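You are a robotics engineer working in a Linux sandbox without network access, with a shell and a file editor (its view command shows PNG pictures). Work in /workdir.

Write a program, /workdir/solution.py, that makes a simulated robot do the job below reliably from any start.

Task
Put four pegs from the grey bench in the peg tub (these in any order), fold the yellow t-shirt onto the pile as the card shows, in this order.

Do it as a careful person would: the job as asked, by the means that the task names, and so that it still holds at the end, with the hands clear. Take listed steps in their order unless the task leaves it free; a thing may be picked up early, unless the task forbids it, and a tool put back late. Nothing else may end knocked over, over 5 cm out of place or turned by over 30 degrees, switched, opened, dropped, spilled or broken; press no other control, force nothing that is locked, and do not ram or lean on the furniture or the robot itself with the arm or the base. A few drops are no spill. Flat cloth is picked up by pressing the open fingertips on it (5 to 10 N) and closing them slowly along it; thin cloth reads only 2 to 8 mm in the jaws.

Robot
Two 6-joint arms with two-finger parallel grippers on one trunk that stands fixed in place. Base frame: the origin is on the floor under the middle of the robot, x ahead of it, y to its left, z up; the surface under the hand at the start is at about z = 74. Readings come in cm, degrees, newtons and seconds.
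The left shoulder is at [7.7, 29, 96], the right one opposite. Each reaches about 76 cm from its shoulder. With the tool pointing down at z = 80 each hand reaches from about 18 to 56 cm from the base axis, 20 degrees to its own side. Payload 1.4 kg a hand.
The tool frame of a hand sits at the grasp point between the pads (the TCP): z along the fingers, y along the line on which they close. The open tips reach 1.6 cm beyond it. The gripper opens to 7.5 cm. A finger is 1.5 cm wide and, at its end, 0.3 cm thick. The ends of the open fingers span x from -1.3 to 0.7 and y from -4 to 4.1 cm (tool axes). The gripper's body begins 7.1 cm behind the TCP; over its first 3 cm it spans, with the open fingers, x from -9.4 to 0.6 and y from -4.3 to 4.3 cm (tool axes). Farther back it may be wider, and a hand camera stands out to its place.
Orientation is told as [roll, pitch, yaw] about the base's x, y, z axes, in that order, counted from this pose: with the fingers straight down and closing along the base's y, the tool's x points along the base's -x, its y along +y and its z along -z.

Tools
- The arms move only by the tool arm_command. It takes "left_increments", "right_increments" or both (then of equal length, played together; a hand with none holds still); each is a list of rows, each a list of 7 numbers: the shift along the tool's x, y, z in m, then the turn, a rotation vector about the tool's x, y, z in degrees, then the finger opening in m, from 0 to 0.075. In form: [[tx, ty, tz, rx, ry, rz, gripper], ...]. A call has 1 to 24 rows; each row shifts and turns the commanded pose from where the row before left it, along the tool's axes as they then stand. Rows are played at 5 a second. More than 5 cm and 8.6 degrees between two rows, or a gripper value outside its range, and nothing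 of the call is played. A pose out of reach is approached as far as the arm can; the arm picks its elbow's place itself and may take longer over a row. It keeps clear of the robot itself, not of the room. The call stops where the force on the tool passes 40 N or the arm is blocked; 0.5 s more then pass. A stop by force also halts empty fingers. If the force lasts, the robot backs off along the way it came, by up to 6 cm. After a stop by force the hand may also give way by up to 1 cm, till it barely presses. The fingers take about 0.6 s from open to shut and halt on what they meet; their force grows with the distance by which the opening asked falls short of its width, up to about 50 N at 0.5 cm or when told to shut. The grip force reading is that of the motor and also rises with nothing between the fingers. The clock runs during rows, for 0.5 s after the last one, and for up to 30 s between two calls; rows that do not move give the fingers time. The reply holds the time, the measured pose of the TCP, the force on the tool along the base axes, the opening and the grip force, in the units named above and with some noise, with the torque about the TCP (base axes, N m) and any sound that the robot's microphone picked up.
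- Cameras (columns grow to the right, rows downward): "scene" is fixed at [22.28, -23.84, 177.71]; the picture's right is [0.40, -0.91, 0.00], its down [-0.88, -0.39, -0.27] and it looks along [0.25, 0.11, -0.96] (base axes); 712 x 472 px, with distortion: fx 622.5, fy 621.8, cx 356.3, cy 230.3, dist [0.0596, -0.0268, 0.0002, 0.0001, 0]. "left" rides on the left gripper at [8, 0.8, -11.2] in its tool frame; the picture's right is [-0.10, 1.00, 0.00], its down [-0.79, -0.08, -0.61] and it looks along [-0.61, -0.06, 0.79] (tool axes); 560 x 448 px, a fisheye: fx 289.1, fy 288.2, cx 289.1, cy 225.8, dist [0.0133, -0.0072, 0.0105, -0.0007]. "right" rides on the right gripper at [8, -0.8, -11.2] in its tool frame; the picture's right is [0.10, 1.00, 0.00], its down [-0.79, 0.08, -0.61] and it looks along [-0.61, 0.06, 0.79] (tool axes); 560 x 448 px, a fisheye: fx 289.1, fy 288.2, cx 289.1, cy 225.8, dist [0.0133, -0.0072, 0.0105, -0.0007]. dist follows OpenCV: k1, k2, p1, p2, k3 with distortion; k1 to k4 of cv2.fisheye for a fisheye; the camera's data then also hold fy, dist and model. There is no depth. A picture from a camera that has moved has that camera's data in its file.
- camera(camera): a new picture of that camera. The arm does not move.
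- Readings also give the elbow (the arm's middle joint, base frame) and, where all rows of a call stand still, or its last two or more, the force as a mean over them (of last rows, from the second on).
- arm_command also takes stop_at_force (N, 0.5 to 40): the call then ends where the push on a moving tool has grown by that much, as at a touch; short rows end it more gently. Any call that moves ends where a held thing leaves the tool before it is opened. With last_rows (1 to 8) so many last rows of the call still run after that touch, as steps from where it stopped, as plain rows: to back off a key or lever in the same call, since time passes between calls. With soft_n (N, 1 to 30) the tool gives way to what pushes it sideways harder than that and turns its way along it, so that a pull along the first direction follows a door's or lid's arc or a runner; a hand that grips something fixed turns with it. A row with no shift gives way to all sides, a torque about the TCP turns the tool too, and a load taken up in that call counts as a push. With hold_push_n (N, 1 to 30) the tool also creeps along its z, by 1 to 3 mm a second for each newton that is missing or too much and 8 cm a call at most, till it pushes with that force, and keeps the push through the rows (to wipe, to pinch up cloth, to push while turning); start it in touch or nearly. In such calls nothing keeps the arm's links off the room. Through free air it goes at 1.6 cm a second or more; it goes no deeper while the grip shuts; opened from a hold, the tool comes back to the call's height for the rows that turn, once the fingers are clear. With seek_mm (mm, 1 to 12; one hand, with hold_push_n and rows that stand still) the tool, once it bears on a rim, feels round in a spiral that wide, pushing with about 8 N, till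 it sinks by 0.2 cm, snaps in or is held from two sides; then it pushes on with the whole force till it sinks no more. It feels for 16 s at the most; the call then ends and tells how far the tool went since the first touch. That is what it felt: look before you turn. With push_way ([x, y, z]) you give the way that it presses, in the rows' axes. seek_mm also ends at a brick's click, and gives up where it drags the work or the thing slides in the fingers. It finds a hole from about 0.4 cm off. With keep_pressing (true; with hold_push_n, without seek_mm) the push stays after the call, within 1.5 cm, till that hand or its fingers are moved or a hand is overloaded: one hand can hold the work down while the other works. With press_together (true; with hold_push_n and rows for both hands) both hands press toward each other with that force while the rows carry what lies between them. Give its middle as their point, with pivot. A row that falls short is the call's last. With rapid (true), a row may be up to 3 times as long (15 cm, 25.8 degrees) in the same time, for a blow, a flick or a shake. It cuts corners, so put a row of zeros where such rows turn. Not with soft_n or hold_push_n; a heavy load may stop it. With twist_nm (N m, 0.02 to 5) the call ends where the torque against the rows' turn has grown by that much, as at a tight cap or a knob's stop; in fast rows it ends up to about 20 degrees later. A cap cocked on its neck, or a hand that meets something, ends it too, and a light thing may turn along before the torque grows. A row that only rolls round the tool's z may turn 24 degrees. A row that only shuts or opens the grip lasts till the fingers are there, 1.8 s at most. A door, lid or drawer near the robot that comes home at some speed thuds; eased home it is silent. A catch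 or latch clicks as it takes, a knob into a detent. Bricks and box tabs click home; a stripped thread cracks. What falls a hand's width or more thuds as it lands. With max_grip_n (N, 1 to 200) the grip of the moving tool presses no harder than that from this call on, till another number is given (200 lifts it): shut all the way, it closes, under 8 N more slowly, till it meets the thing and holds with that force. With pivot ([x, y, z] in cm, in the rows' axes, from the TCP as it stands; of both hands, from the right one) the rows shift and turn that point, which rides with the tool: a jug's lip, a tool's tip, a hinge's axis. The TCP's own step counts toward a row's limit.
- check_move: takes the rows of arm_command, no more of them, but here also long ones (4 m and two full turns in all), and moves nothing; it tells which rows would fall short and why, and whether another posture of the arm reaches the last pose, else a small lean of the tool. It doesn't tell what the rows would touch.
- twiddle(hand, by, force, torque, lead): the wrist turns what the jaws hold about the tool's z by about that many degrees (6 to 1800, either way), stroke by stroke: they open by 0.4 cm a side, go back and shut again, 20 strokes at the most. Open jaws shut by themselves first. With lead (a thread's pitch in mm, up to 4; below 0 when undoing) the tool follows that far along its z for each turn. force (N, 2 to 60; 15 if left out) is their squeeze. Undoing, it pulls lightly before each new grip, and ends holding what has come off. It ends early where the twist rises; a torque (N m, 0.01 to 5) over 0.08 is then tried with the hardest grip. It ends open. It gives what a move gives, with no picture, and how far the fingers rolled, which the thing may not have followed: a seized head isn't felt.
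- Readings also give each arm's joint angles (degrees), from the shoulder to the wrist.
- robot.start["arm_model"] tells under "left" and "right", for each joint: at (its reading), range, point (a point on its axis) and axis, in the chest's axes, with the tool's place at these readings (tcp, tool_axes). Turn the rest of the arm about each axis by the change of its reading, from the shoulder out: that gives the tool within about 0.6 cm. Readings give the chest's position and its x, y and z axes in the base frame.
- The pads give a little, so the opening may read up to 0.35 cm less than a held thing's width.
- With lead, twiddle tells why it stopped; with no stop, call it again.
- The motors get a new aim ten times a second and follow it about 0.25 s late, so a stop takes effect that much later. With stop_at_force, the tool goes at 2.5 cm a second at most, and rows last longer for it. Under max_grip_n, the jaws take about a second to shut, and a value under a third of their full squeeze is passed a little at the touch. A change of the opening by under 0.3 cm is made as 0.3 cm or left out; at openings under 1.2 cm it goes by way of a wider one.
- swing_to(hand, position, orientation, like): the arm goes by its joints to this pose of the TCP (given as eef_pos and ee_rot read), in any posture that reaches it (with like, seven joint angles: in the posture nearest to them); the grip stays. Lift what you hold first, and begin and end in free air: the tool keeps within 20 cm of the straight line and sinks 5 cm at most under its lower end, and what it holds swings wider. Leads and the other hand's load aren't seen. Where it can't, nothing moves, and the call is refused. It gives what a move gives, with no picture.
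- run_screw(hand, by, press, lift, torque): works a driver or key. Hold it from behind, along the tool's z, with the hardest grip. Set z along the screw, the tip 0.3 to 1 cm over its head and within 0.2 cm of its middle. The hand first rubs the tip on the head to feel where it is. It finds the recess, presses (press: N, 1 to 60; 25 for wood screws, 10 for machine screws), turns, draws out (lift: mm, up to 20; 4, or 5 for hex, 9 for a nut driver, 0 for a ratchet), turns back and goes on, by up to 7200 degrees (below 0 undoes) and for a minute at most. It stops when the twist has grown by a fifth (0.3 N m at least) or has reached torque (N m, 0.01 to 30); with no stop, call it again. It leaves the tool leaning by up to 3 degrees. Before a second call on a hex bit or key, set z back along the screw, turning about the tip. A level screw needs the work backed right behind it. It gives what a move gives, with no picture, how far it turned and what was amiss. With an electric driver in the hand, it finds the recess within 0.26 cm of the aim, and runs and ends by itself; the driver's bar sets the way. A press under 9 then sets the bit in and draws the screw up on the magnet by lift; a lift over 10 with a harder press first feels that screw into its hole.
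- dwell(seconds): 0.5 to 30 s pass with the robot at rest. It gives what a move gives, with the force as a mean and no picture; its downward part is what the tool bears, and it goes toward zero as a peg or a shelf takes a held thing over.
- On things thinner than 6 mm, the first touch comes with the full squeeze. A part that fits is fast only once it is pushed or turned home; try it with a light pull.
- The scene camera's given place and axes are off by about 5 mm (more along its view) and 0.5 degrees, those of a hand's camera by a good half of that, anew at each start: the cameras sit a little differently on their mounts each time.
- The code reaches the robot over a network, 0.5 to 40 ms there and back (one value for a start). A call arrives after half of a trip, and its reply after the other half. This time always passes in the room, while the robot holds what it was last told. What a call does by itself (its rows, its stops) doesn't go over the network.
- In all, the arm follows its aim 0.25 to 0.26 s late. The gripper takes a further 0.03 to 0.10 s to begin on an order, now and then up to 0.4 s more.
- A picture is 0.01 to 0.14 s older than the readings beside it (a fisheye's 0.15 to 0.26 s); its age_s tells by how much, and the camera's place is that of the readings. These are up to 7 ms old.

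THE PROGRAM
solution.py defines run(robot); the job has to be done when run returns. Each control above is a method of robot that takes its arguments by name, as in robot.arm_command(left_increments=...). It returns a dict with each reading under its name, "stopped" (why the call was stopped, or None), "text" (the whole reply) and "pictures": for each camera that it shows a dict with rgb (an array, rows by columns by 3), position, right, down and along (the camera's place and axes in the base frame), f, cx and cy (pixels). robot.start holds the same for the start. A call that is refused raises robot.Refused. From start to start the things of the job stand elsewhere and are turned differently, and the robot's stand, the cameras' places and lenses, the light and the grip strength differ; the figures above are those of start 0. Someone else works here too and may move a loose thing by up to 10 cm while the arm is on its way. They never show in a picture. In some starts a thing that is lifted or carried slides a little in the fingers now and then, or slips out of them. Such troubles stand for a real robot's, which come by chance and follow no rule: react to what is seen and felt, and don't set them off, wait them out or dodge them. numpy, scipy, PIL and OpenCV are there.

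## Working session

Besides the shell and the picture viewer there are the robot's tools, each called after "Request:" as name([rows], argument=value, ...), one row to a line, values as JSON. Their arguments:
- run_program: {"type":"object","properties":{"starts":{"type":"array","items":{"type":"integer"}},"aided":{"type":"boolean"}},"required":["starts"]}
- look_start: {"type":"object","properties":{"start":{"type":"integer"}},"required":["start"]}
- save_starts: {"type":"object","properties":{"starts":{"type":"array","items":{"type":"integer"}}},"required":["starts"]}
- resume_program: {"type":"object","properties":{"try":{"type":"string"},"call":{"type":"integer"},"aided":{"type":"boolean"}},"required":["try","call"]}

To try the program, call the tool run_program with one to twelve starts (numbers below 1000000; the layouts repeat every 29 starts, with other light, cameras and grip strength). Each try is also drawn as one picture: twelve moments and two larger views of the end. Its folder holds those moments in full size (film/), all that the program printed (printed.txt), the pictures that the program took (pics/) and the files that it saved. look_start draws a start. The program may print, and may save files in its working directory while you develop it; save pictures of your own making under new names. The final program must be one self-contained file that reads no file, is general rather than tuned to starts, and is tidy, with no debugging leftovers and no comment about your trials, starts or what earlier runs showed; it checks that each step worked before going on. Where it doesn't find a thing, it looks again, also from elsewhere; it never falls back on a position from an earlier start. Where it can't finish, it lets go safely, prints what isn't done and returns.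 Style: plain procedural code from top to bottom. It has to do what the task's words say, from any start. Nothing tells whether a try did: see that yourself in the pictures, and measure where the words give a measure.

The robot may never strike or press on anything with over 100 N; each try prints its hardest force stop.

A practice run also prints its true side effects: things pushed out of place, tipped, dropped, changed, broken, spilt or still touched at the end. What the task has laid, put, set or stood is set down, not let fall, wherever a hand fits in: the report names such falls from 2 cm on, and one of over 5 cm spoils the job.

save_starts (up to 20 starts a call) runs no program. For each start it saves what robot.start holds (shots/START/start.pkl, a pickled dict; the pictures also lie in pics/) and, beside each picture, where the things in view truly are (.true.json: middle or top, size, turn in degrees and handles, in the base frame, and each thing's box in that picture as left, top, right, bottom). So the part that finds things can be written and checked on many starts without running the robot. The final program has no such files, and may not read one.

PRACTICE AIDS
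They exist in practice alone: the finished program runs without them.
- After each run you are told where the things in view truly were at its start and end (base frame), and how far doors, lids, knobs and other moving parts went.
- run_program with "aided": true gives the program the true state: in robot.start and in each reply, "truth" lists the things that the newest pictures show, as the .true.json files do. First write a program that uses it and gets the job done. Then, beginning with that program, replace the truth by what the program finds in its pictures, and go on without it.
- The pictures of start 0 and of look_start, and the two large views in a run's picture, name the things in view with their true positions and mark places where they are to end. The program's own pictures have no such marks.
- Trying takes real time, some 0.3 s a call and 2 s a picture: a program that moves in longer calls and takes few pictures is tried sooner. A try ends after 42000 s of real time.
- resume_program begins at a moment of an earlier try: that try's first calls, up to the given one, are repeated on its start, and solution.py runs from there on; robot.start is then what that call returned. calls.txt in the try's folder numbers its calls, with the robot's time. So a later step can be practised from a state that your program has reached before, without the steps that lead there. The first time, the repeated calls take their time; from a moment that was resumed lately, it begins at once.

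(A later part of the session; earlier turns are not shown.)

```bash
cd /workdir && cat src/a_core.py
```

```text
"""Put four pegs in the tub, then fold the yellow t-shirt onto the pile as the card shows.

Lengths are in cm and angles in degrees, in the base frame. Arm postures are six joint angles.
"""
import itertools

import cv2
import numpy as np
from scipy import ndimage, optimize
from scipy.spatial.transform import Rotation

HANDS = ("left", "right")
OTHER = {"left": "right", "right": "left"}
BASE = {"left": np.array([6.0, 30.0, 96.0]), "right": np.array([6.0, -30.0, 96.0])}
JOINT_LOW = np.array([-140.0, -80.0, 18.0, -85.0, 8.0, -115.0])
JOINT_HIGH = np.array([140.0, 112.0, 170.0, 85.0, 172.0, 115.0])
TUCKED = np.array([0.0, 92.0, 76.0, 90.0, 0.0])
UP = np.array([0.0, 0.0, 1.0])
DOWN = np.diag([-1.0, 1.0, -1.0])
BENCH = 74.0
PEG_SEEN = BENCH + 1.0
TUB_HEIGHT = 4.5
TUB_RADIUS = 5.6
PILE_SEEN = BENCH + 3.5
CARD_SLOPE = 2.7
PEGS = 4
PEG_OPENING = 3.6
LENGTH, BREADTH = 44.0, 31.0
PINCH = 3.5
PRESS = 0.65
HEM_SPAN = 24.0
FOLD_LINE = 9.0
SLACK = 1.5
ROLL_SIDE = 1

# What the hand hides in the picture of its own camera.
SHUT_FINGERS = np.array([[284, 184], [306, 184], [372, 285], [384, 322], [425, 332], [425, 448], [150, 448],
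                         [150, 332], [200, 322], [214, 285]])
OPEN_FINGERS = np.array([[205, 170], [390, 165], [505, 305], [480, 448], [110, 448], [95, 315]])

# Top views of the bench are images on this grid: rows run toward the robot, columns to its right.
CELL = 0.25
GRID_X, GRID_Y = np.meshgrid(np.arange(100, -25, -CELL), np.arange(75, -100, -CELL), indexing="ij")
GRID = np.stack([GRID_X, GRID_Y], -1)

# Balls that cover the hand (tool frame) and the arm as they are, and as the robot keeps them off its other arm.
HAND_BALLS = np.array([[-1.5, 2.5, -3], [-1.5, -2.5, -3], [-7.5, 2.5, -9], [-7.5, -2.5, -9], [-1.5, 2.5, -9],
                       [-1.5, -2.5, -9], [8.3, 0, -11.6], [3.5, 0, -12], [-4.45, 0, -13]])
BALL_RADII = np.array([2.0] * 8 + [4.5] * 10)
ZONE_BALLS = np.array([[-1, 4.8, -1.2], [-1, -4.8, -1.2], [-9.6, 6.4, -8.9], [-9.6, -6.4, -8.9], [-0.6, 6.7, -10.4],
                       [-0.6, -6.7, -10.4], [-4.4, 3.6, -17.8], [-4.4, -3.6, -17.8], [8.9, 0, -13], [-8.4, 0, -19.8]])
ZONE_RADII = np.array([1.5, 1.5, 1.6, 1.6, 1.3, 1.3, 3.2, 3.2, 1.9, 4.6, 2.9, 5.7, 4.8, 4.8, 4.8, 9, 6, 5, 5])
ON_ROBOT = 3

state = {}


class Trouble(Exception):
    """A step could not be planned or did not work."""


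# ---------------------------------------------------------------- geometry

def vec(*values):
    return np.array(values, float)


def norm(v):
    return np.linalg.norm(v, axis=-1)


def unit(angle):
    return np.stack([np.cos(np.radians(angle)), np.sin(np.radians(angle))], -1)


def heading(v):
    return np.degrees(np.arctan2(v[..., 1], v[..., 0]))


def wrap(angle, period=360):
    return (angle + period / 2) % period - period / 2


def at(xy, z):
    """Points with these ground positions and heights."""
    xy, z = np.broadcast_arrays(np.asarray(xy, float), np.asarray(z, float)[..., None])
    return np.concatenate([xy, z[..., :1]], -1)


def turned(rotvec):
    rotvec = np.asarray(rotvec, float)
    return Rotation.from_rotvec(rotvec.reshape(-1, 3), degrees=True).as_matrix().reshape(rotvec.shape + (3,))


def placed(shape, origin, angle):
    """A flat shape, its first axis turned to this angle and its origin put there; one for each origin."""
    origin, angle = np.asarray(origin)[..., None, :], np.asarray(angle)[..., None]
    return origin + shape[:, :1] * unit(angle) + shape[:, 1:] * unit(angle + 90)


def cell(xy):
    row = np.clip(np.rint((GRID_X[0, 0] - xy[..., 0]) / CELL), 0, GRID_X.shape[0] - 1)
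    column = np.clip(np.rint((GRID_Y[0, 0] - xy[..., 1]) / CELL), 0, GRID_X.shape[1] - 1)
    return np.nan_to_num(row).astype(int), np.nan_to_num(column).astype(int)


def depth(mask):
    """For each cell, how far it lies inside the mask; below zero outside of it."""
    inside = cv2.distanceTransform(mask.astype(np.uint8), cv2.DIST_L2, 5)
    outside = cv2.distanceTransform((~mask).astype(np.uint8), cv2.DIST_L2, 5)
    return np.clip(np.where(mask, inside - 0.5, 0.5 - outside) * CELL, -200, 200)


def opened(mask, radius):
    return depth(depth(mask) > radius) > -radius


def closed(mask, radius):
    return depth(depth(mask) > -radius) > radius


def patches(mask, least):
    """The connected parts of a mask with at least this area, the largest first."""
    count, labels, stats, _ = cv2.connectedComponentsWithStats(mask.astype(np.uint8))
    order = sorted(range(1, count), key=lambda k: -stats[k, 4])
    return [labels == k for k in order if stats[k, 4] * CELL ** 2 >= least]


# ---------------------------------------------------------------- the arms

def tool(yaw, tilt=0.0, toward=None):
    """Tool axes: fingers down, turned by yaw, then tilted so that they point toward that heading."""
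    yaw, tilt, toward = np.broadcast_arrays(yaw, tilt, yaw if toward is None else toward)
    return turned(at(unit(toward - 90.0), 0) * tilt[..., None]) @ turned(UP * yaw[..., None]) @ DOWN


def bearing(hand, xy):
    return heading(np.asarray(xy)[..., :2] - BASE[hand][:2])


def chain(hand, joints):
    """TCP, tool axes and the places of shoulder, elbow, wrist and last joint."""
    base, shoulder, elbow, pitch, swing, roll = np.moveaxis(np.radians(joints), -1, 0)[..., None]
    out = np.concatenate([np.cos(base), np.sin(base), 0 * base], -1)
    side = np.cross(UP, out)
    upper, fore, link = (out * np.sin(t) + UP * np.cos(t)
                         for t in (shoulder, shoulder + elbow - 0.2402, shoulder + elbow + pitch))
    places = [BASE[hand] + 2 * out]
    for length, way in ((26.4, upper), (25.22, fore), (7.41, link)):
        places.append(places[-1] + length * way)
    z = link * np.sin(swing) + side * np.cos(swing)
    x = np.cross(side, link)
    x = x * np.cos(roll) + np.cross(z, x) * np.sin(roll)
    return places[-1] + 16.6 * z + 4.45 * x, np.stack([x, np.cross(z, x), z], -1), places


def pose_of(hand, joints):
    return chain(hand, joints)[:2]


def solve(hand, tcp, axes, limited=True):
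    """The joints that give this pose; NaN where there are none."""
    x, z = axes[..., 0], axes[..., 2]
    last = tcp - 16.6 * z - 4.45 * x - BASE[hand]
    base = heading(last)
    out, side = at(unit(base), 0), at(unit(base + 90), 0)
    pitch = np.arctan2((z * out).sum(-1), z[..., 2]) % (2 * np.pi)
    far = (last * out).sum(-1) - 2 - 7.41 * np.sin(pitch)
    high = last[..., 2] - 7.41 * np.cos(pitch)
    bend = np.arccos(np.clip((far ** 2 + high ** 2 - 26.4 ** 2 - 25.22 ** 2) / (2 * 26.4 * 25.22), -1, 1))
    shoulder = np.arctan2(far, high) - np.arctan2(25.22 * np.sin(bend), 26.4 + 25.22 * np.cos(bend))
    unrolled = np.cross(side, out * np.sin(pitch)[..., None] + UP * np.cos(pitch)[..., None])
    roll = np.arctan2((x * np.cross(z, unrolled)).sum(-1), (x * unrolled).sum(-1))
    swing = np.arccos(np.clip((z * side).sum(-1), -1, 1))
    joints = np.degrees(np.stack([np.radians(base), shoulder, bend + 0.2402, pitch - shoulder - bend - 0.2402,
                                  swing, roll], -1))
    if limited:
        motors = joints - state["offsets"][hand]
        cramped = motors[..., 2] - motors[..., 1] > 175
        joints[((motors < JOINT_LOW) | (motors > JOINT_HIGH)).any(-1) | (bend < 0.2) | cramped] = np.nan
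    return joints


def balls(hand, joints, cover=HAND_BALLS):
    """Middles of the balls that cover a hand and its arm."""
    tcp, axes, (shoulder, elbow, wrist, last) = chain(hand, joints)
    arm = [last, wrist] + [wrist + (elbow - wrist) * k for k in (0.25, 0.5, 0.75, 1)]
    arm += [elbow + (shoulder - elbow) * k for k in (0.33, 0.67, 1)]
    return np.concatenate([tcp[..., None, :] + cover @ np.swapaxes(axes, -1, -2), np.stack(arm, -2)], -2)


def on_plate(points, margin=0):
    """Whether these places are over the robot's own top plate."""
    return (points[..., 0] < 16.5 + margin) & (abs(points[..., 1]) < 52 + margin)


def set_heights(heights):
    """Keep a map of how high things stand, widened for each size of ball."""
    heights = np.where(on_plate(GRID), np.maximum(heights, 92), heights)
    state["heights"] = {}
    for radius in set(BALL_RADII):
        disc = cv2.getStructuringElement(cv2.MORPH_ELLIPSE, (2 * int(radius / CELL) + 1,) * 2)
        state["heights"][radius] = cv2.dilate(heights.astype(np.float32), disc)


def headroom(hand, joints):
    """How far the hand and arm, but for the fingertips, stay above everything; below zero if out of reach."""
    middles = balls(hand, joints)
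    room = [middles[..., k, 2] - radius - state["heights"][radius][cell(middles[..., k, :])]
            for k, radius in enumerate(BALL_RADII[:-ON_ROBOT])]
    return np.nan_to_num(np.min(room, 0), nan=-99)


def leeway(hand, joints):
    """How far the whole hand and arm stay off everything, the other arm included."""
    tcp = pose_of(hand, joints)[0]
    tips = tcp[..., 2] - 2.6 - state["heights"][4.5][cell(tcp)]
    apart = gap({hand: joints, OTHER[hand]: aim_joints(OTHER[hand])}) - 2.5
    return np.nan_to_num(np.min([headroom(hand, joints), tips, apart], 0), nan=-99)


def gap(joints):
    """How far the two arms stay apart, both truly and by their motors' readings."""
    gaps = []
    for read in (0, 1):
        left, right = (balls(hand, joints[hand] - read * state["offsets"][hand], ZONE_BALLS) for hand in HANDS)
        apart = norm(left[..., :, None, :] - right[..., None, :, :]) - ZONE_RADII - ZONE_RADII[:, None]
        gaps.append(apart.min((-1, -2)) + 2 * (1 - read))
    return np.nan_to_num(np.minimum(*gaps), nan=-99)


def postures(hand, tcp, yaw, margin=0.3):
    """For each point, joints that put the TCP there, as upright and as near to this yaw as they can; else NaN."""
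    tilts = np.r_[np.arange(0, 50, 3.0), np.arange(50, 111, 6.0), -8, -16, -24, 10, 20, 30, 40, 50]
    inward = np.arange(len(tilts)) >= len(tilts) - 5
    facing = bearing(hand, tcp)[..., None]
    roll = np.clip(wrap(np.asarray(yaw)[..., None] - facing), -105, 105)
    joints = solve(hand, tcp[..., None, :], tool(facing + roll, tilts, np.where(inward, 180, facing)))
    cost = np.where(headroom(hand, joints) > margin, abs(tilts), np.inf)
    best = np.take_along_axis(joints, cost.argmin(-1)[..., None, None], -2)[..., 0, :]
    return np.where(np.isfinite(cost.min(-1))[..., None], best, np.nan)


def tip_drop(axes, opening):
    """How far the lowest fingertip is under the TCP."""
    x, y, z = np.moveaxis(axes[..., 2, :], -1, 0)
    return np.maximum(0.8 * x, -0.7 * x) + abs(y) * (opening / 2 + 0.2) - 1.6 * z


def choices(*options):
    """Every combination of these options, as one flat array for each."""
    return [grid.ravel().astype(float) for grid in np.meshgrid(*options)]


def read_pose(hand):
    reply = state["reply"]
    axes = Rotation.from_euler("xyz", reply[hand + "_ee_rot"], degrees=True).as_matrix() @ DOWN
    return vec(*reply[hand + "_eef_pos"]), axes


def read_joints(hand):
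    """Where the joints truly are."""
    return solve(hand, *read_pose(hand), limited=False) + state["offsets"][hand]


def aim_joints(hand):
    """Where the joints were last told to be."""
    return solve(hand, *state["aim"][hand], limited=False) + state["offsets"][hand]


def aim_point(hand):
    return pose_of(hand, aim_joints(hand))[0]


def lag(hand):
    """How far the TCP stays off its aim."""
    return pose_of(hand, read_joints(hand))[0] - aim_point(hand)


def width(hand):
    return state["reply"][hand + "_width"]


# ---------------------------------------------------------------- moving

def between(ways, shares):
    """Postures at these places along a list of postures, counted in steps of the list."""
    return np.stack([np.interp(shares, np.arange(len(ways)), joint) for joint in np.transpose(ways)], -1)


def paced(ways, step):
    """Rows of postures for each hand that follow its way at an even speed, the hands in step."""
    count = len(next(iter(ways.values()))) - 1
    shares = np.linspace(0, count, 30 * count + 1)
    effort = np.full(len(shares) - 1, 1e-6)
    for hand, way in ways.items():
        tcp, axes = pose_of(hand, between(way, shares))
        turn = Rotation.from_matrix(np.swapaxes(axes[:-1], 1, 2) @ axes[1:]).magnitude()
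        effort = np.max([effort, norm(np.diff(tcp, axis=0)) / step, np.degrees(turn) / 7.9], 0)
    total = np.concatenate([[0], np.cumsum(effort)])
    shares = np.interp(np.linspace(0, total[-1], int(np.ceil(total[-1])) + 1)[1:], total, shares)
    return {hand: between(way, shares) for hand, way in ways.items()}


def move(*legs, step=4.6, opening=None, rest=0, **options):
    """Play legs of {hand: postures to pass}, with the fingers going to this opening, then rest some rows."""
    ways = {hand: [aim_joints(hand)] for hand in legs[0]}
    for leg in legs:
        for hand, rows in paced({h: [ways[h][-1], *leg[h]] for h in leg}, step).items():
            ways[hand] += list(rows)
    rows = {}
    for hand, way in ways.items():
        if opening is not None:
            state["opening"][hand] = opening
        tcp, axes = state["aim"][hand]
        rows[hand] = []
        for next_tcp, next_axes in zip(*pose_of(hand, np.array(way[1:] + way[-1:] * rest) - state["offsets"][hand])):
            turn = Rotation.from_matrix(axes.T @ next_axes).as_rotvec(degrees=True)
            rows[hand].append(np.r_[(next_tcp - tcp) @ axes / 100, turn, state["opening"][hand] / 100].tolist())
            tcp, axes = next_tcp, next_axes
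        state["aim"][hand] = tcp, axes
    for first in range(0, len(rows[hand]), 24):
        state["reply"] = state["robot"].arm_command(
            **{hand + "_increments": rows[hand][first:first + 24] for hand in rows}, **options)
        if state["reply"]["stopped"] or "out of reach" in state["reply"]["text"]:
            log("STOP", state["reply"]["stopped"], [l for l in state["reply"]["text"].split("\n") if "reach" in l])  #dev
            for hand in rows:
                state["aim"][hand] = read_pose(hand)
            raise Trouble(state["reply"]["stopped"] or "a move fell short")


def grip(hands, opening, rest=0, **options):
    move({hand: [aim_joints(hand)] for hand in hands}, opening=opening, rest=rest, **options)


def raised(hand, joints, rise):
    """The posture that much straight above this one, tilted further where it must be."""
    tcp, axes = pose_of(hand, joints)
    tilts = turned(at(unit(bearing(hand, tcp) - 90), 0) * np.arange(0, 60, 2.0)[:, None])
    options = solve(hand, tcp + UP * rise, tilts @ axes)
    options = options[~np.isnan(options[:, 0])]
    return options[0] if len(options) else None


def travel(hand, goal, opening=None, rest=0):
    """Take one hand to a posture by a way that is clear of the room and of the other arm."""
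    start = aim_joints(hand)
    ends = [pose_of(hand, joints)[0] for joints in (start, goal)]
    tucked = [np.r_[joints[0], TUCKED] for joints in (start, goal)]
    best = -np.inf, None
    for height, detour in itertools.product((0, 83, 88, 95), ([], tucked)):
        lifts = [raised(hand, joints, max(0, height - tcp[2])) for joints, tcp in zip((start, goal), ends)]
        if any(lift is None for lift in lifts):
            continue
        room = leeway(hand, between([lifts[0], *detour, lifts[1]], np.linspace(0, len(detour) + 1, 60))).min()
        if room > best[0] + 0.3:
            best = room, [lifts[0]], detour + [lifts[1]], [goal]
        if best[0] > 1.5:
            break
    if best[0] < min(0, gap({hand: start, OTHER[hand]: aim_joints(OTHER[hand])}) - 2.5) - 0.5:
        raise Trouble(f"the {hand} hand has no clear way")
    legs, last = [], start
    for leg in best[1:]:
        if abs(leg[-1] - last).max() > 0.01 or len(leg) > 1:
            legs.append({hand: leg})
        last = leg[-1]
    move(*(legs or [{hand: [goal]}]), opening=opening, rest=rest)


def rise(hands, height, opening=None):
    """Lift these hands straight up, as far as they can go."""
    goals = {}
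    for hand in hands:
        lifts = (raised(hand, aim_joints(hand), height * share) for share in (1, 0.6, 0.3))
        goals[hand] = [next((lift for lift in lifts if lift is not None), aim_joints(hand))]
    move(goals, opening=opening)


def park(hand):
    """Take a hand out of the way, to its own side."""
    goal = np.r_[60 if hand == "left" else -75, TUCKED]
    if abs(goal - aim_joints(hand)).max() > 8:
        travel(hand, goal)


def wake(robot):
    state.clear()
    state.update(robot=robot, reply=robot.start, offsets={}, skew={}, tint={}, mount={})
    for hand in HANDS:
        state["offsets"][hand], state["skew"][hand], state["tint"][hand] = np.zeros(6), np.zeros(3), np.zeros(3)
        tcp, axes = read_pose(hand)
        picture = robot.start["pictures"][hand]
        state["mount"][hand] = (picture["position"] - tcp) @ axes, axes.T @ frame_of(picture)
    state["aim"] = {hand: read_pose(hand) for hand in HANDS}
    state["opening"] = {hand: min(width(hand), 7.5) for hand in HANDS}
    far = np.min([norm(GRID - BASE[hand][:2]) for hand in HANDS], 0)
    set_heights(np.clip(BENCH + CARD_SLOPE * np.maximum(far - 54, GRID_X - 58), BENCH + 7, BENCH + 27))
```

```bash
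cd /workdir && cat src/b_sight.py src/c_bench.py
```

```text
# ---------------------------------------------------------------- seeing

def frame_of(picture):
    return np.stack([picture["right"], picture["down"], picture["along"]], 1)


def snapshot(hand):
    """A picture from a hand once it has come to rest, with the motor angles at which it was taken."""
    for _ in range(8):
        before = read_pose(hand)[0]
        state["reply"] = state["robot"].dwell(seconds=0.5)
        if norm(read_pose(hand)[0] - before) < 0.08:
            break
    reply = state["robot"].camera(camera=hand)
    state["truth"] = reply.get("truth")  #dev
    picture = reply["pictures"][hand]
    place, frame = state["mount"][hand]
    axes = frame_of(picture) @ frame.T
    motors = solve(hand, picture["position"] - axes @ place, axes, limited=False)
    hidden = SHUT_FINGERS if width(hand) < 1.2 else OPEN_FINGERS
    view = dict(picture, hand=hand, motors=motors, hidden=hidden, other=read_joints(OTHER[hand]))
    state.setdefault("views", []).append(dict(view, rgb=None, truth=state["truth"], ncall=CALLS[0]))  #dev
    return view


def lens(view):
    """Where the camera truly was, and its axes."""
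    hand = view["hand"]
    tcp, axes = pose_of(hand, view["motors"] + state["offsets"][hand])
    place, frame = state["mount"][hand]
    return tcp + axes @ place, axes @ frame @ turned(state["skew"][hand])


def pixels(view, points):
    place, frame = lens(view)
    local = (points - place) @ frame
    side = norm(local[..., :2]) + 1e-9
    angle = np.minimum(np.arctan2(side, local[..., 2]), 1.3)
    spread = angle * np.polyval([*view["dist"][::-1], 1], angle ** 2)
    return local[..., :2] * (spread / side)[..., None] * (view["f"], view["fy"]) + (view["cx"], view["cy"])


def clear_field(view):
    """The part of a picture that shows the room and not the robot."""
    clear = np.zeros(view["rgb"].shape[:2], np.uint8)
    cv2.circle(clear, (int(view["cx"]), int(view["cy"])), int(view["f"] * 1.04), 1, -1)
    cv2.fillPoly(clear, [view["hidden"]], 0)
    middles = balls(OTHER[view["hand"]], view["other"])
    for pixel, size in zip(pixels(view, middles), (BALL_RADII + 3) / norm(middles - lens(view)[0])):
        cv2.circle(clear, tuple(pixel.astype(int).tolist()), int(min(size, 1) * view["f"]), 0, -1)
    return cv2.erode(clear, np.ones((5, 5)), borderValue=0)


def is_grey(colours):
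    red, green, blue = np.moveaxis(colours, -1, 0)
    return (abs(red - blue) < 0.11) & (abs(red - green) < 0.075)


def top_view(view, z):
    """A picture laid on the grid at this height, and how well each cell is seen.

    The colours are logarithms, with the bench at zero. Highlights are stretched, as the camera clips them.
    """
    place = lens(view)[0]
    points = at(GRID, z)
    where = pixels(view, points).astype(np.float32)
    colours = cv2.remap(view["rgb"].astype(np.float32), where, None, cv2.INTER_LINEAR)
    colours = np.log(colours + 8 * np.maximum(colours - 244, 0) + 4)
    colours = cv2.GaussianBlur(colours, (0, 0), 0.6) - state["tint"][view["hand"]]
    over_plate = place + (points - place) * (place[2] - 92) / (place[2] - z)
    seen = (cv2.remap(clear_field(view), where, None, cv2.INTER_NEAREST) > 0) & ~on_plate(over_plate, 1)
    distance = norm(points - place)
    quality = seen * (place[2] - z) / distance * (30 / np.maximum(distance, 30)) ** 2
    grey = colours[is_grey(colours) & (quality > 0.15), 1]
    return colours - (np.percentile(grey, 40) if len(grey) else np.log(130)), quality


def mosaic(views, z):
    """One top view made of the best parts of several pictures."""
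    colours, quality = top_view(views[0], z)
    for view in views[1:]:
        more, better = top_view(view, z)
        colours = np.where((better > quality)[..., None], more, colours)
        quality = np.maximum(quality, better)
    return colours, quality


def coloured(colours, name):
    red, green, blue = np.moveaxis(colours, -1, 0)
    if name == "red":
        return (red - green > 0.7) & (red - blue > 0.7)
    if name == "yellow":
        return (green - blue > 0.5) & (red > green) & (red - green < 0.6)
    if name == "green":
        return (green - red > 0.25) & (green > blue - 0.05)
    if name == "wood":
        return (red - blue > 0.26) & (red - green < 0.5) & (red > -0.7)
    return is_grey(colours) & (abs(green) < 0.3)


def outline(mask):
    contours = cv2.findContours(mask.astype(np.uint8), cv2.RETR_EXTERNAL, cv2.CHAIN_APPROX_NONE)[0]
    columns, rows = max(contours, key=len)[:, 0].T
    return GRID[rows, columns]


def box_of(mask):
    """Middle, heading of the long side, length and breadth of the smallest rectangle round a mask."""
    middle, sides, angle = cv2.minAreaRect(outline(mask).astype(np.float32))
    return vec(*middle), angle + 90 * (sides[1] > sides[0]), max(sides) + CELL, min(sides) + CELL


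def rim_of(mask, near=0.5, far=2.0):
    """The cells just round a mask."""
    return depth(mask).clip(-far, -near) == depth(mask)


def whole(mask, quality):
    return quality[rim_of(mask, 0, 0.6)].min() > 0.05


def find_tub(view):
    """The middle of the red tub, if this picture shows all of it."""
    colours, quality = top_view(view, BENCH + TUB_HEIGHT / 2)
    for patch in patches(closed(coloured(colours, "red") & (quality > 0), 1), 60)[:1]:
        middle, _, length, breadth = box_of(patch)
        if 9 < breadth < 14 and length < 20 and whole(patch, quality):
            return middle


def find_sail(view, z=PILE_SEEN):
    """The top shirt of the pile and the middle of the white sail printed on it, if this picture shows the sail."""
    colours, quality = top_view(view, z)
    for patch in patches(coloured(colours, "green") & (quality > 0), 120):
        top = opened(ndimage.binary_fill_holes(closed(patch, 2.5)), 1)
        sail = (depth(top) > 0.5) & (colours[..., 0] > 0.1) & (abs(colours[..., 0] - colours[..., 2]) < 0.2)
        if top.sum() * CELL ** 2 < 600 and 18 < sail.sum() * CELL ** 2 < 65 and whole(closed(sail, 1), quality):
            return top, GRID[sail].mean(0)


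def find_pegs(view):
    """Middle and heading of each peg that lies by itself on the bench in this picture."""
    colours, quality = top_view(view, PEG_SEEN)
    pegs = []
    cloth = depth(opened(coloured(colours, "yellow"), 1.2)) > -0.5
    for patch in patches(closed(coloured(colours, "wood") & ~cloth & (quality > 0), 0.4), 6):
        if patch.sum() * CELL ** 2 > 26:
            continue
        points = GRID[patch]
        spreads, ways = np.linalg.eigh(np.cov(points.T))
        breadth, length = np.sqrt(12 * spreads)
        if 6.3 < length < 9.5 and breadth < 3.3 and whole(patch, quality):
            if (is_grey(colours) | cloth)[rim_of(patch)].mean() > 0.55:
                pegs.append((points.mean(0), heading(ways[:, 1])))
    return pegs


def viewpoint(hand, target, height, roll=0.0, least_tilt=0.0):
    """A posture with the TCP at this height whose camera has the target in its clear field."""
    facing = bearing(hand, target)
    axes = tool(facing + roll, np.arange(least_tilt, 71, 5.0), facing)
    sight, place = axes @ vec(-0.2, 0, 0.98), axes @ state["mount"][hand][0]
    joints = solve(hand, at(target, BENCH) - sight * (BENCH - height - place[:, 2:]) / sight[:, 2:] - place, axes)
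    joints = joints[leeway(hand, joints) > 2]
    return joints[0] if len(joints) else None


def look_from(hand, joints):
    travel(hand, joints, opening=0, rest=2)
    return snapshot(hand)


# ---------------------------------------------------------------- getting to know the bench and the arms

def learn_tint(views):
    """Take the bench round the tub and the shirt for grey."""
    found = []
    for view in views:
        colours, quality = top_view(view, BENCH)
        for patch in patches((coloured(colours, "red") | coloured(colours, "yellow")) & (quality > 0.12), 50):
            found.append(np.median(colours[rim_of(patch, 2, 8) & (quality > 0)], 0))
    if found:
        tint = np.median(found, 0)
        state["tint"][views[0]["hand"]] += tint - tint[1]
    return bool(found)


def sight_lines(views):
    """Match the pegs, the tub and the sail between pictures: their places, and each picture's rays to them."""
    sightings = []
    for view in views:
        tub, sail = find_tub(view), find_sail(view)
        points = [at(middle, PEG_SEEN) for middle, _ in find_pegs(view)]
        points += [] if tub is None else [at(tub, BENCH + TUB_HEIGHT / 2)]
        sightings.append((view, np.reshape(points, (-1, 3)), None if sail is None else at(sail[1], PILE_SEEN)))
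    sails = [sail for _, _, sail in sightings if sail is not None]
    counts = np.array([len(points) for _, points, _ in sightings])
    if (counts > 1).sum() < 4 or not sails:
        raise Trouble("the pegs, the tub and the pile were not seen well enough")
    marks = sightings[np.where(counts > 5, 0, counts).argmax()][1]
    lines = []
    for view, points, sail in sightings:
        matches = [] if sail is None else [(sail, len(marks))]
        if len(points) > 1:
            shifts = (marks[:, None] - points).reshape(-1, 3) * (1, 1, 0)
            misses = norm((marks[:, None] - points - shifts[:, None, None]) * (1, 1, 9))
            misses = misses[(misses.min(1).clip(0, 3).sum(1) + 0.1 * norm(shifts)).argmin()]
            matches += [(point, miss.argmin()) for point, miss in zip(points, misses.T) if miss.min() < 2.5]
        if matches:
            place, frame = lens(view)
            lines.append((view, (np.array([m[0] for m in matches]) - place) @ frame, [m[1] for m in matches]))
    return np.vstack([marks, np.median(sails, 0)]), lines


def calibrate(views):
    """Find the errors of the joints and cameras that make all pictures agree; give the sail's place."""
    marks, lines = sight_lines(views)
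    blur = np.where(marks[:, 2] == BENCH + TUB_HEIGHT / 2, 0.024, 0.008)
    usual = np.r_[0, TUCKED]

    def misfit(guess):
        for hand, errors in zip(HANDS, guess[:18].reshape(2, 9)):
            state["offsets"][hand], state["skew"][hand] = errors[:6].copy(), errors[6:].copy()
        places = guess[18:].reshape(-1, 3)
        misses = [guess[:18] / np.tile([2.5] * 6 + [0.5, 0.2, 0.2], 2),
                  (places - marks)[:, 2] / np.where(marks[:, 2] == PEG_SEEN, 0.02, 0.5)]
        misses += [(pose_of(hand, usual + state["offsets"][hand])[0] - pose_of(hand, usual)[0]) / 0.7 for hand in HANDS]
        for view, rays, which in lines:
            place, frame = lens(view)
            rays = rays @ frame.T
            miss = place + rays * (places[which, 2:] - place[2]) / rays[:, 2:] - places[which]
            miss = miss[:, :2] / (blur[which] * norm(rays) ** 2 / -rays[:, 2])[:, None]
            misses.append((miss / (1 + norm(miss)[:, None] ** 2 / 6) ** 0.4).ravel())
        return np.concatenate(misses)

    fit = optimize.least_squares(misfit, np.r_[np.zeros(18), marks.ravel()], max_nfev=40)
    log("calibrated", len(lines), np.median(abs(misfit(fit.x))), fit.x[:18], fit.x[-3:])  #dev
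    misfit(fit.x)
    return fit.x[-3:]


def learn_bench(views):
    """Map where the bench is, and how high the card stands on it."""
    colours, quality = mosaic(views, BENCH)
    bare = (coloured(colours, "bench") | coloured(colours, "yellow")) & (quality > 0.02)
    bare = patches(closed(opened(closed(bare, 0.3), 1.5), 3), 1000)
    if not bare:
        raise Trouble("the bench was not made out")
    state["card"] = np.zeros(GRID_X.shape)
    printed = is_grey(colours) & (abs(colours[..., 1]) > 0.3) & (quality > 0.02) & (norm(GRID) > 45)
    for card in patches(closed(opened(closed(printed, 2.5), 3), 8), 300)[:1]:
        points = GRID[card]
        inward = unit(heading(points.mean(0)) + np.arange(-20, 46))
        behind = points @ inward.T
        front = np.percentile(behind, 0.3, axis=0)
        foot = (behind < front + 2).sum(0).argmax()
        behind = GRID @ inward[foot] - front[foot] + 1
        state["card"] = np.clip(CARD_SLOPE * behind, 0, 28) * (depth(card) > -2.5)
    state["bench"] = ndimage.binary_fill_holes(bare[0]) & (state["card"] == 0)


def find_pile(view):
    """Middle and collar's heading, length and breadth of the pile's top shirt, if this picture shows its full size."""
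    found = find_sail(view, state["pile_top"])
    if found:
        middle, angle, length, breadth = box_of(found[0])
        log("pile", middle, angle, length, breadth)  #dev
        if 20.3 < length < 23.5 and 16.8 < breadth < 19.5:
            return np.r_[middle, wrap(angle + 180 * ((found[1] - middle) @ unit(angle) > 0)), length, breadth]


def map_things():
    """Bring the maps of heights and of the bench's free places up to date."""
    middle, (angle, length, breadth) = state["pile"][:2], state["pile"][2:]
    along, across = (abs((GRID - middle) @ unit(angle + turn)) for turn in (0, 90))
    pile = (along < length / 2 + 1) & (across < breadth / 2 + 1)
    tub = norm(GRID - state["tub"]) < TUB_RADIUS + 0.5
    set_heights(BENCH + np.max([state["card"], pile * (state["pile_top"] - BENCH), tub * TUB_HEIGHT,
                                state["shirt"] * state["heap"]], 0))
    state["free_of_tub"] = depth(state["bench"] & ~pile)
    state["free"] = depth(state["bench"] & ~pile & ~tub)
    state["obstacles"] = -depth(pile | (state["card"] > 0))


def sweep(hand, facings):
    """Pictures of the bench from a near and a far place in each of these directions."""
    park(OTHER[hand])
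    stands = [solve(hand, at(BASE[hand][:2] + far * unit(facing), z), tool(facing, tilt))
              for facing in facings for far, z, tilt in ((25, 103, 6), (46, 101, 20))]
    return [look_from(hand, joints) for joints in stands if leeway(hand, joints) > 0]


def views_of(hand, target, stands):
    """Pictures of a place, taken one at a time from each (height, roll, tilt) that the hand can take."""
    park(OTHER[hand])
    for stand in stands:
        joints = viewpoint(hand, target, *stand)
        if joints is not None:
            yield look_from(hand, joints)


def nearest_hand(xy):
    return min(HANDS, key=lambda hand: norm(xy - BASE[hand][:2]))


def seek(hand, find, place, what):
    """Look at a place, from elsewhere if need be, till this finder sees its thing."""
    for view in views_of(hand, place, ((96, 0, 0), (104, 0, 0), (98, 50, 0), (98, -50, 0), (112, 0, 20))):
        found = find(view)
        if found is not None:
            return found
    raise Trouble(f"{what} was not found")


def sails_in(views):
    return [found[1] for found in map(find_sail, views) if found]


def get_to_know():
    """Survey the bench, calibrate the arms, find the tub, the pile and the shirt; give the pictures taken."""
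    views = []
    for hand, facings, more in (("right", (-50, -5, 40), (70,)), ("left", (5, -40), (45, -70))):
        seen = sweep(hand, facings)
        if not learn_tint(seen):
            seen += sweep(hand, more)
            if not learn_tint(seen):
                raise Trouble("the bench was not found")
        views += seen
    sails = sails_in(views)
    if not sails or min(sail[0] for sail in sails) < 25:
        views += sweep("right", (-90,))
        sails = sails_in(views)
    pegs = [middle for view in views for middle, _ in find_pegs(view)]
    if not sails or not pegs:
        raise Trouble("the pile and the pegs were not both found")

    stands = ((100, 0, 0), (90, 70, 0), (100, 50, 15), (108, 0, 30), (100, -50, 15), (90, -70, 0), (88, 0, 20))
    close = [view for hand in HANDS for view in views_of(hand, np.median(pegs, 0), stands)]
    over_pile = list(views_of(nearest_hand(sails[0]), np.median(sails, 0), stands))
    sail = calibrate(views + close + over_pile)
    learn_bench(views)

    colours, quality = mosaic(views, BENCH + 2)
    near_bench = (depth(closed(state["bench"], 12)) > 0) & (state["card"] == 0) & (quality > 0.05)
    tub, shirt = (patches(coloured(colours, name) & near_bench, 50) for name in ("red", "yellow"))
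    if not tub or not shirt:
        raise Trouble("the tub and the shirt were not both found")
    place = GRID[tub[0]].mean(0)
    state["bench"] |= (depth(tub[0]) > -4) & (state["card"] == 0)
    state.update(shirt=shirt[0], heap=6, pile_top=sail[2])
    piles = [pile for pile in map(find_pile, over_pile) if pile is not None]
    state["pile"] = np.median(piles, 0) if piles else seek(nearest_hand(sail[:2]), find_pile, sail[:2], "the pile")
    state["tub"] = seek(nearest_hand(place), find_tub, place, "the tub")
    map_things()
    return views + close
```

```bash
cd /workdir && cat src/d_pegs.py src/f_fold.py
```

```text
# ---------------------------------------------------------------- the pegs and their tub

def drop_ways(hand, held, axes, yaw, count, shift=(0, 1.1)):
    """Postures over the tub and in it that lay the peg level, for grips with the TCP this far from under the peg."""
    facing = bearing(hand, state["tub"])
    spot = at(placed(vec(shift) * (1, (-1) ** count), state["tub"], facing)[0], BENCH + (1.7 if count else 0.8))
    spin = turned(UP * (facing - yaw)[..., None])
    tcp = spot + (spin @ held[..., None])[..., 0]
    return np.stack([solve(hand, tcp + height * UP, spin @ axes) for height in (5, 0)], -2)


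def plan_peg(hand, peg, angle, count):
    """The cost of the best grip on a peg, its postures over and at the peg, its opening, and the grip for drop_ways."""
    flip, twist, lean, side, shift = choices((0, 180), (0, 15, -15, 30, -30, 45, -45), np.arange(-48, 49, 4),
                                             (0, 10, -10, 20, -20), (0, 1.3, -1.3))
    yaw = angle + flip + twist
    axes = turned(at(unit(yaw), 0) * side[:, None]) @ tool(yaw, lean)
    pads = peg + shift[:, None] * unit(angle)
    opening = PEG_OPENING + 0.05 * abs(twist)
    tcp = at(pads - axes[:, :2, 2], BENCH + 0.3 + tip_drop(axes, opening))
    held = tcp - at(peg, BENCH)
    ways = np.concatenate([np.stack([solve(hand, tcp + height * UP, axes) for height in (4, 0)], 1),
                           drop_ways(hand, held, axes, yaw, count)], 1)
    on_cloth = np.max([depth(state["shirt"])[cell(pads + way * unit(yaw + 90))] for way in (-2, 2)], 0)
    cost = 0.6 * abs(twist) + 0.3 * abs(lean) + 1.2 * abs(side) + 6 * abs(shift) + 10 * np.clip(on_cloth + 1, 0, 2)
    cost += 15 * np.clip(0.5 - headroom(hand, ways).min(1), 0, None) + 0.5 * np.clip(45 - ways[..., 2], 0, None).max(1)
    best = np.nan_to_num(cost, nan=np.inf).argmin()
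    return np.nan_to_num(cost[best], nan=np.inf), ways[best, :2], opening[best], (held[best], axes[best], yaw[best])


def peg_near(place):
    """A finder for the peg that lies at a place."""
    def find(view):
        pegs = [peg for peg in find_pegs(view) if norm(peg[0] - place) < 3]
        return min(pegs, key=lambda peg: norm(peg[0] - place), default=None)
    return find


def stow_peg(peg, angle, count):
    """Take the peg that was seen here and lay it in the tub, which holds so many already."""
    hand = min(HANDS, key=lambda hand: plan_peg(hand, peg, angle, count)[0])
    peg, angle = seek(hand, peg_near(peg), peg, "a peg")
    cost, (over, down), opening, held = plan_peg(hand, peg, angle, count)
    log("peg", hand, peg, angle, cost, [t["centre"] for t in true("peg") if norm(t["centre"][:2] - peg) < 3])  #dev
    if cost > 150:
        raise Trouble("a peg is out of reach")
    travel(hand, over, opening=opening)
    move({hand: [down]}, step=2, rest=1)
    grip([hand], 0)
    log("took", width(hand), pose_of(hand, read_joints(hand))[0] - aim_point(hand))  #dev
    if not 1.0 < width(hand) < 2.5:
        raise Trouble("a peg was missed")
    move({hand: [over]})
    try:
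        state["tub"] = seek(hand, find_tub, state["tub"], "the tub")
        log("tub", state["tub"], width(hand), [t["centre"] for t in true("peg tub")])  #dev
        map_things()
        above, inside = drop_ways(hand, *held, count)
        if width(hand) < 1.0 or np.isnan([above, inside]).any():
            raise Trouble("a peg could not be brought to the tub")
        travel(hand, above)
    except Trouble:
        if width(hand) > 1.0:
            travel(hand, over)
            move({hand: [down]}, step=2)
        raise
    for shift in ((0, -1.1), (-1.2, 0), (1.2, 0), (0, 2.2), None):
        move({hand: [inside]}, step=2, rest=2)
        log("drop", lag(hand))  #dev
        if lag(hand)[2] < 1.2 or shift is None:
            break
        ways = drop_ways(hand, *held, count, shift)
        if not np.isnan(ways).any():
            move({hand: [above]}, {hand: ways[:1]})
            above, inside = ways
    grip([hand], width(hand) + 0.9, rest=1)
    move({hand: [above]}, step=3)


def loose_pegs(views):
    """The pegs that these pictures show on the bench, those seen most often first."""
    seen = [peg for view in views for peg in find_pegs(view) if state["free_of_tub"][cell(peg[0])] > -1]
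    pegs = []
    while seen:
        groups = [[other for other in seen if norm(other[0] - peg[0]) < 2.2] for peg in seen]
        best = max(range(len(seen)), key=lambda k: len(groups[k]))
        if len(groups[best]) > 1:
            pegs.append(seen[best])
        seen = [peg for peg in seen if norm(peg[0] - seen[best][0]) >= 2.2]
    return pegs


def stow_pegs(views):
    """Put the pegs in the tub, and look again till none is left on the bench."""
    count = 0
    for again in range(6):
        pegs = loose_pegs(views)
        log("pegs", count, *[peg[0] for peg in pegs])  #dev
        if count >= PEGS and not pegs:
            return
        count = min(count, max(PEGS - len(pegs), 0))
        for peg, angle in pegs:
            try:
                stow_peg(peg, angle, count)
                count += 1
            except Trouble as trouble:
                log("trouble", trouble)  #dev
                let_go()
        tub = state["tub"]
        views = sweep("left", (25, -10, -45)) + sweep("right", (50, 15, -20) if again % 2 else (35, 0))
        views += views_of(nearest_hand(tub), tub, ((100, 0, 0), (100, 60, 0)))
    raise Trouble("not all four pegs are in the tub")


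def plan_slide(hand, goal):
    """Postures that hold the tub by its rim on its way to this place: on the bench, just off it, and over it."""
    round_by, flip, side, lean = choices(np.arange(0, 360, 15), (90, -90), (0, 10, 20), np.arange(-48, 49, 6))
    axes = turned(at(unit(round_by + 90), 0) * side[:, None]) @ tool(round_by + flip, lean)
    rim = at((TUB_RADIUS - 0.3) * unit(round_by), BENCH + TUB_HEIGHT - 1.2) - 0.5 * axes[..., 2]
    tcp = at(np.linspace(state["tub"], goal, 5), 0) + rim[:, None]
    ways = np.stack([solve(hand, tcp + height * UP, axes[:, None]) for height in (0, 0.7, 5)], 1)
    able = ~np.isnan(ways).any((1, 2, 3))
    cost = (0.5 * abs(lean) + abs(side - 6) + np.clip(40 - ways[..., 2], 0, None).max((1, 2)))[able]
    cost[headroom(hand, ways[able]).min((1, 2)) < 0.3] = np.inf
    return ways[able][cost.argmin()] if np.isfinite(cost).any() else None


def slide_tub(goals, costs):
    """Take the tub by its rim to the cheapest of these places that it can go to."""
    room = np.minimum(state["free_of_tub"], -depth(state["shirt"]))[cell(np.linspace(state["tub"], goals, 12, axis=1))]
    clear = room.min(1) > min(room[0, 0], TUB_RADIUS + 1) - 1
    options = [(costs[k] + 0.1 * far, hand, goals[k]) for k in np.flatnonzero(clear) for hand in HANDS
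               for far in [max(norm(place - BASE[hand][:2]) for place in (goals[k], state["tub"]))] if far < 71]
    for _, hand, goal in sorted(options, key=lambda option: option[0])[:40]:
        if plan_slide(hand, goal) is not None:
            state["tub"] = seek(hand, find_tub, state["tub"], "the tub")
            ways = plan_slide(hand, goal)
            if ways is not None:
                break
    else:
        raise Trouble("the tub has no free way")
    down, carried, over = ways
    travel(hand, over[0], opening=3.2)
    move({hand: down[:1]}, step=2, rest=1)
    grip([hand], 0, rest=2, max_grip_n=20)
    log("rim", hand, width(hand), state["tub"], goal, down[0])  #dev
    try:
        move({hand: carried[:1]}, {hand: carried[1:]}, {hand: down[-1:]}, step=2.5, rest=1)
    finally:
        grip([hand], 2, rest=1, max_grip_n=200)
        rise([hand], 6)
    state["tub"] = seek(hand, find_tub, goal, "the tub")
    map_things()


def clear_tub_from(area):
    """Set the tub aside, away from the pile, if it stands near this area."""
    away = -depth(area)
    far = np.min([norm(GRID - BASE[hand][:2]) for hand in HANDS], 0)
    cost = 0.1 * norm(GRID - state["home"]) - 0.15 * norm(GRID - state["pile"][:2]) - np.minimum(away, 22)
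    cost += np.clip(far - 60, 0, None) + np.clip(28 - far, 0, None)
    goals = GRID[::12, ::12][state["free_of_tub"][::12, ::12] > TUB_RADIUS + 3]
    for _ in range(2):
        better = goals[cost[cell(goals)] < cost[cell(state["tub"])] - 3]
        if away[cell(state["tub"])] > TUB_RADIUS + 5 or not len(better):
            return
        try:
            slide_tub(better, cost[cell(better)])
        except Trouble as trouble:
            log("trouble", trouble)  #dev
            return


def put_tub_back():
    goals = np.vstack([state["home"], GRID[::8, ::8][state["free_of_tub"][::8, ::8] > TUB_RADIUS + 1]])
    for attempt in range(5):
        state["tub"] = seek(nearest_hand(state["tub"]), find_tub, state["tub"], "the tub")
        off = norm(state["tub"] - state["home"])
        if off < 2.5 + 0.5 * attempt:
            return
        better = goals[norm(goals - state["home"]) < off - 1]
        slide_tub(better, norm(better - state["home"]))
    raise Trouble("the tub is not back in its place")
# ---------------------------------------------------------------- folding

def edges(hem, collar, stations):
    """How far the shirt reaches to either side of its middle line, at these distances from its hem."""
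    across = np.arange(-30, 30, CELL)
    inside = state["shirt"][cell(placed(np.stack(choices(stations, across), 1), hem, collar))].reshape(len(across), -1)
    return np.stack([across[inside.argmax(0)], across[::-1][inside[::-1].argmax(0)]]) * inside.any(0)


def ends(hem, collar, places):
    """Where the shirt begins and ends along its length, at these distances from its middle line."""
    return edges(hem + 20 * unit(collar), collar + 90, places)[::-1] * -1 + 20


def middle_line(hem, collar):
    """The middle of the hem and the heading of the collar, measured from the sides of the spread shirt."""
    stations = np.arange(8, 24.0)
    for _ in range(2):
        slope, offset = np.polyfit(stations, edges(hem, collar, stations).mean(0), 1)
        hem, collar = hem + offset * unit(collar + 90), collar + np.degrees(np.arctan(slope))
    return hem + np.median(ends(hem, collar, np.arange(-9, 10.0))[0]) * unit(collar), collar


def fold_over(spots, goals, yaw, height, surface):
    """Pinch the cloth at these spots, and take it over in an arc this high to these goals."""
    yaws = dict.fromkeys(spots, yaw)
    plans = plan_pinches(spots, yaws)
    landings = plans and plan_pinches(goals, yaws, surface=surface + PRESS, like=plans)
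    if not landings:
        raise Trouble("a fold is out of reach")
    shares, ways = np.linspace(0, 1, 13)[1:], {}
    for hand in spots:
        both = np.array([plans[hand][1], landings[hand][1]])
        first, last = pose_of(hand, both)[0]
        arc = first + (last - first) * (1 - np.cos(np.pi * shares))[:, None] / 2
        arc[:, 2] += (height[hand] + PRESS) * np.sin(np.pi * shares) ** 1.3
        ways[hand] = solve(hand, arc, pose_of(hand, between(both, shares))[1])
    both = {hand: ways.get(hand, aim_joints(hand)) for hand in HANDS}
    log("fold", gap(both).min(), *[plans[h][1] for h in spots], *[landings[h][1] for h in spots])  #dev
    if np.isnan(list(ways.values())).any() or len(spots) == 2 and gap(ways).min() < 1:
        raise Trouble("a fold is out of reach")
    pinch(plans)
    move(ways, step=3, rest=1)
    log("landed", *[lag(h) for h in spots], *[width(h) for h in spots])  #dev
    release(spots)


def fold_side(hem, collar, side):
    """Fold one side and its sleeve in."""
    stations = vec(3.5, 34)
    outer = np.array([abs(edges(hem, collar, station + vec(-1, 0, 1))[int(side > 0)]).mean() for station in stations])
    spots = placed(np.stack([stations, side * (outer - 1.6)], 1), hem, collar)
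    goals = placed(np.stack([stations, side * (2 * FOLD_LINE - outer + 1.6 + SLACK)], 1), hem, collar)
    far = "left" if (spots[0] - hem)[1] > 0 else "right"
    hands = far, OTHER[far]
    log("side", side, outer, spots, goals)  #dev
    fold_over(dict(zip(hands, spots)), dict(zip(hands, goals)), collar,
              dict(zip(hands, 0.8 * (outer - 1.6 - FOLD_LINE))), BENCH + 0.4)


def fold_hem(hem, collar):
    """Fold the hem up to the collar."""
    sides = edges(hem, collar, np.arange(2, 6.0)).mean(1) + (1, -1)
    spots = placed(np.stack([vec(2, 2), sides], 1), hem, collar)
    goals = spots + (LENGTH - 5.5 - SLACK) * unit(collar)
    log("hem fold", sides, spots, goals)  #dev
    fold_over(dict(zip(HANDS, spots)), dict(zip(HANDS, goals)), collar, dict.fromkeys(HANDS, 14), BENCH + 0.9)


def put_on_pile(fold, collar):
    """Hang the folded shirt from the middle of its fold and lay it on the pile, which turns it over."""
    hand = "right"
    middle, angle, length = state["pile"][:2], state["pile"][2], state["pile"][3]
    park(OTHER[hand])
    spot = fold + 1.5 * unit(collar)
    costs, ways = pinch_options(hand, spot, collar + 90, 1.0, BENCH + 0.3, None)
    yaws = heading(pose_of(hand, ways[:, 1])[1][:, :2, 1]) - 90
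    way = ways[(costs + 99 * (ways[:, 1, 5] * np.sign(ROLL_SIDE) < 0)).argmin()]
    pinch({hand: way}, 4.5)
    twist = wrap(yaw_of(hand) - collar + 180)
    log("packet", way[1], twist)  #dev
    lift = at(spot + vec(2, 5, 9, 12, 13)[:, None] * unit(collar), BENCH + vec(6, 12, 18, 24, 30))
    carry({hand: lift}, {hand: yaw_of(hand)}, step=3)
    top = state["pile_top"]
    lay = at(middle + np.linspace(length / 2 + 3, 1.5 - length / 2, 7)[:, None] * unit(angle),
             top + np.linspace(19, 2.6, 7))
    carry({hand: np.linspace(lift[-1], lay[0] + 7 * UP, 9)[1:]}, {hand: angle + twist}, step=3.5, rest=2)
    keep_views()  #dev
    carry({hand: lay}, {hand: angle + twist}, step=2.5, rest=1)
    log("laid", lag(hand), aim_joints(hand))  #dev
    release([hand], 4.5)
```

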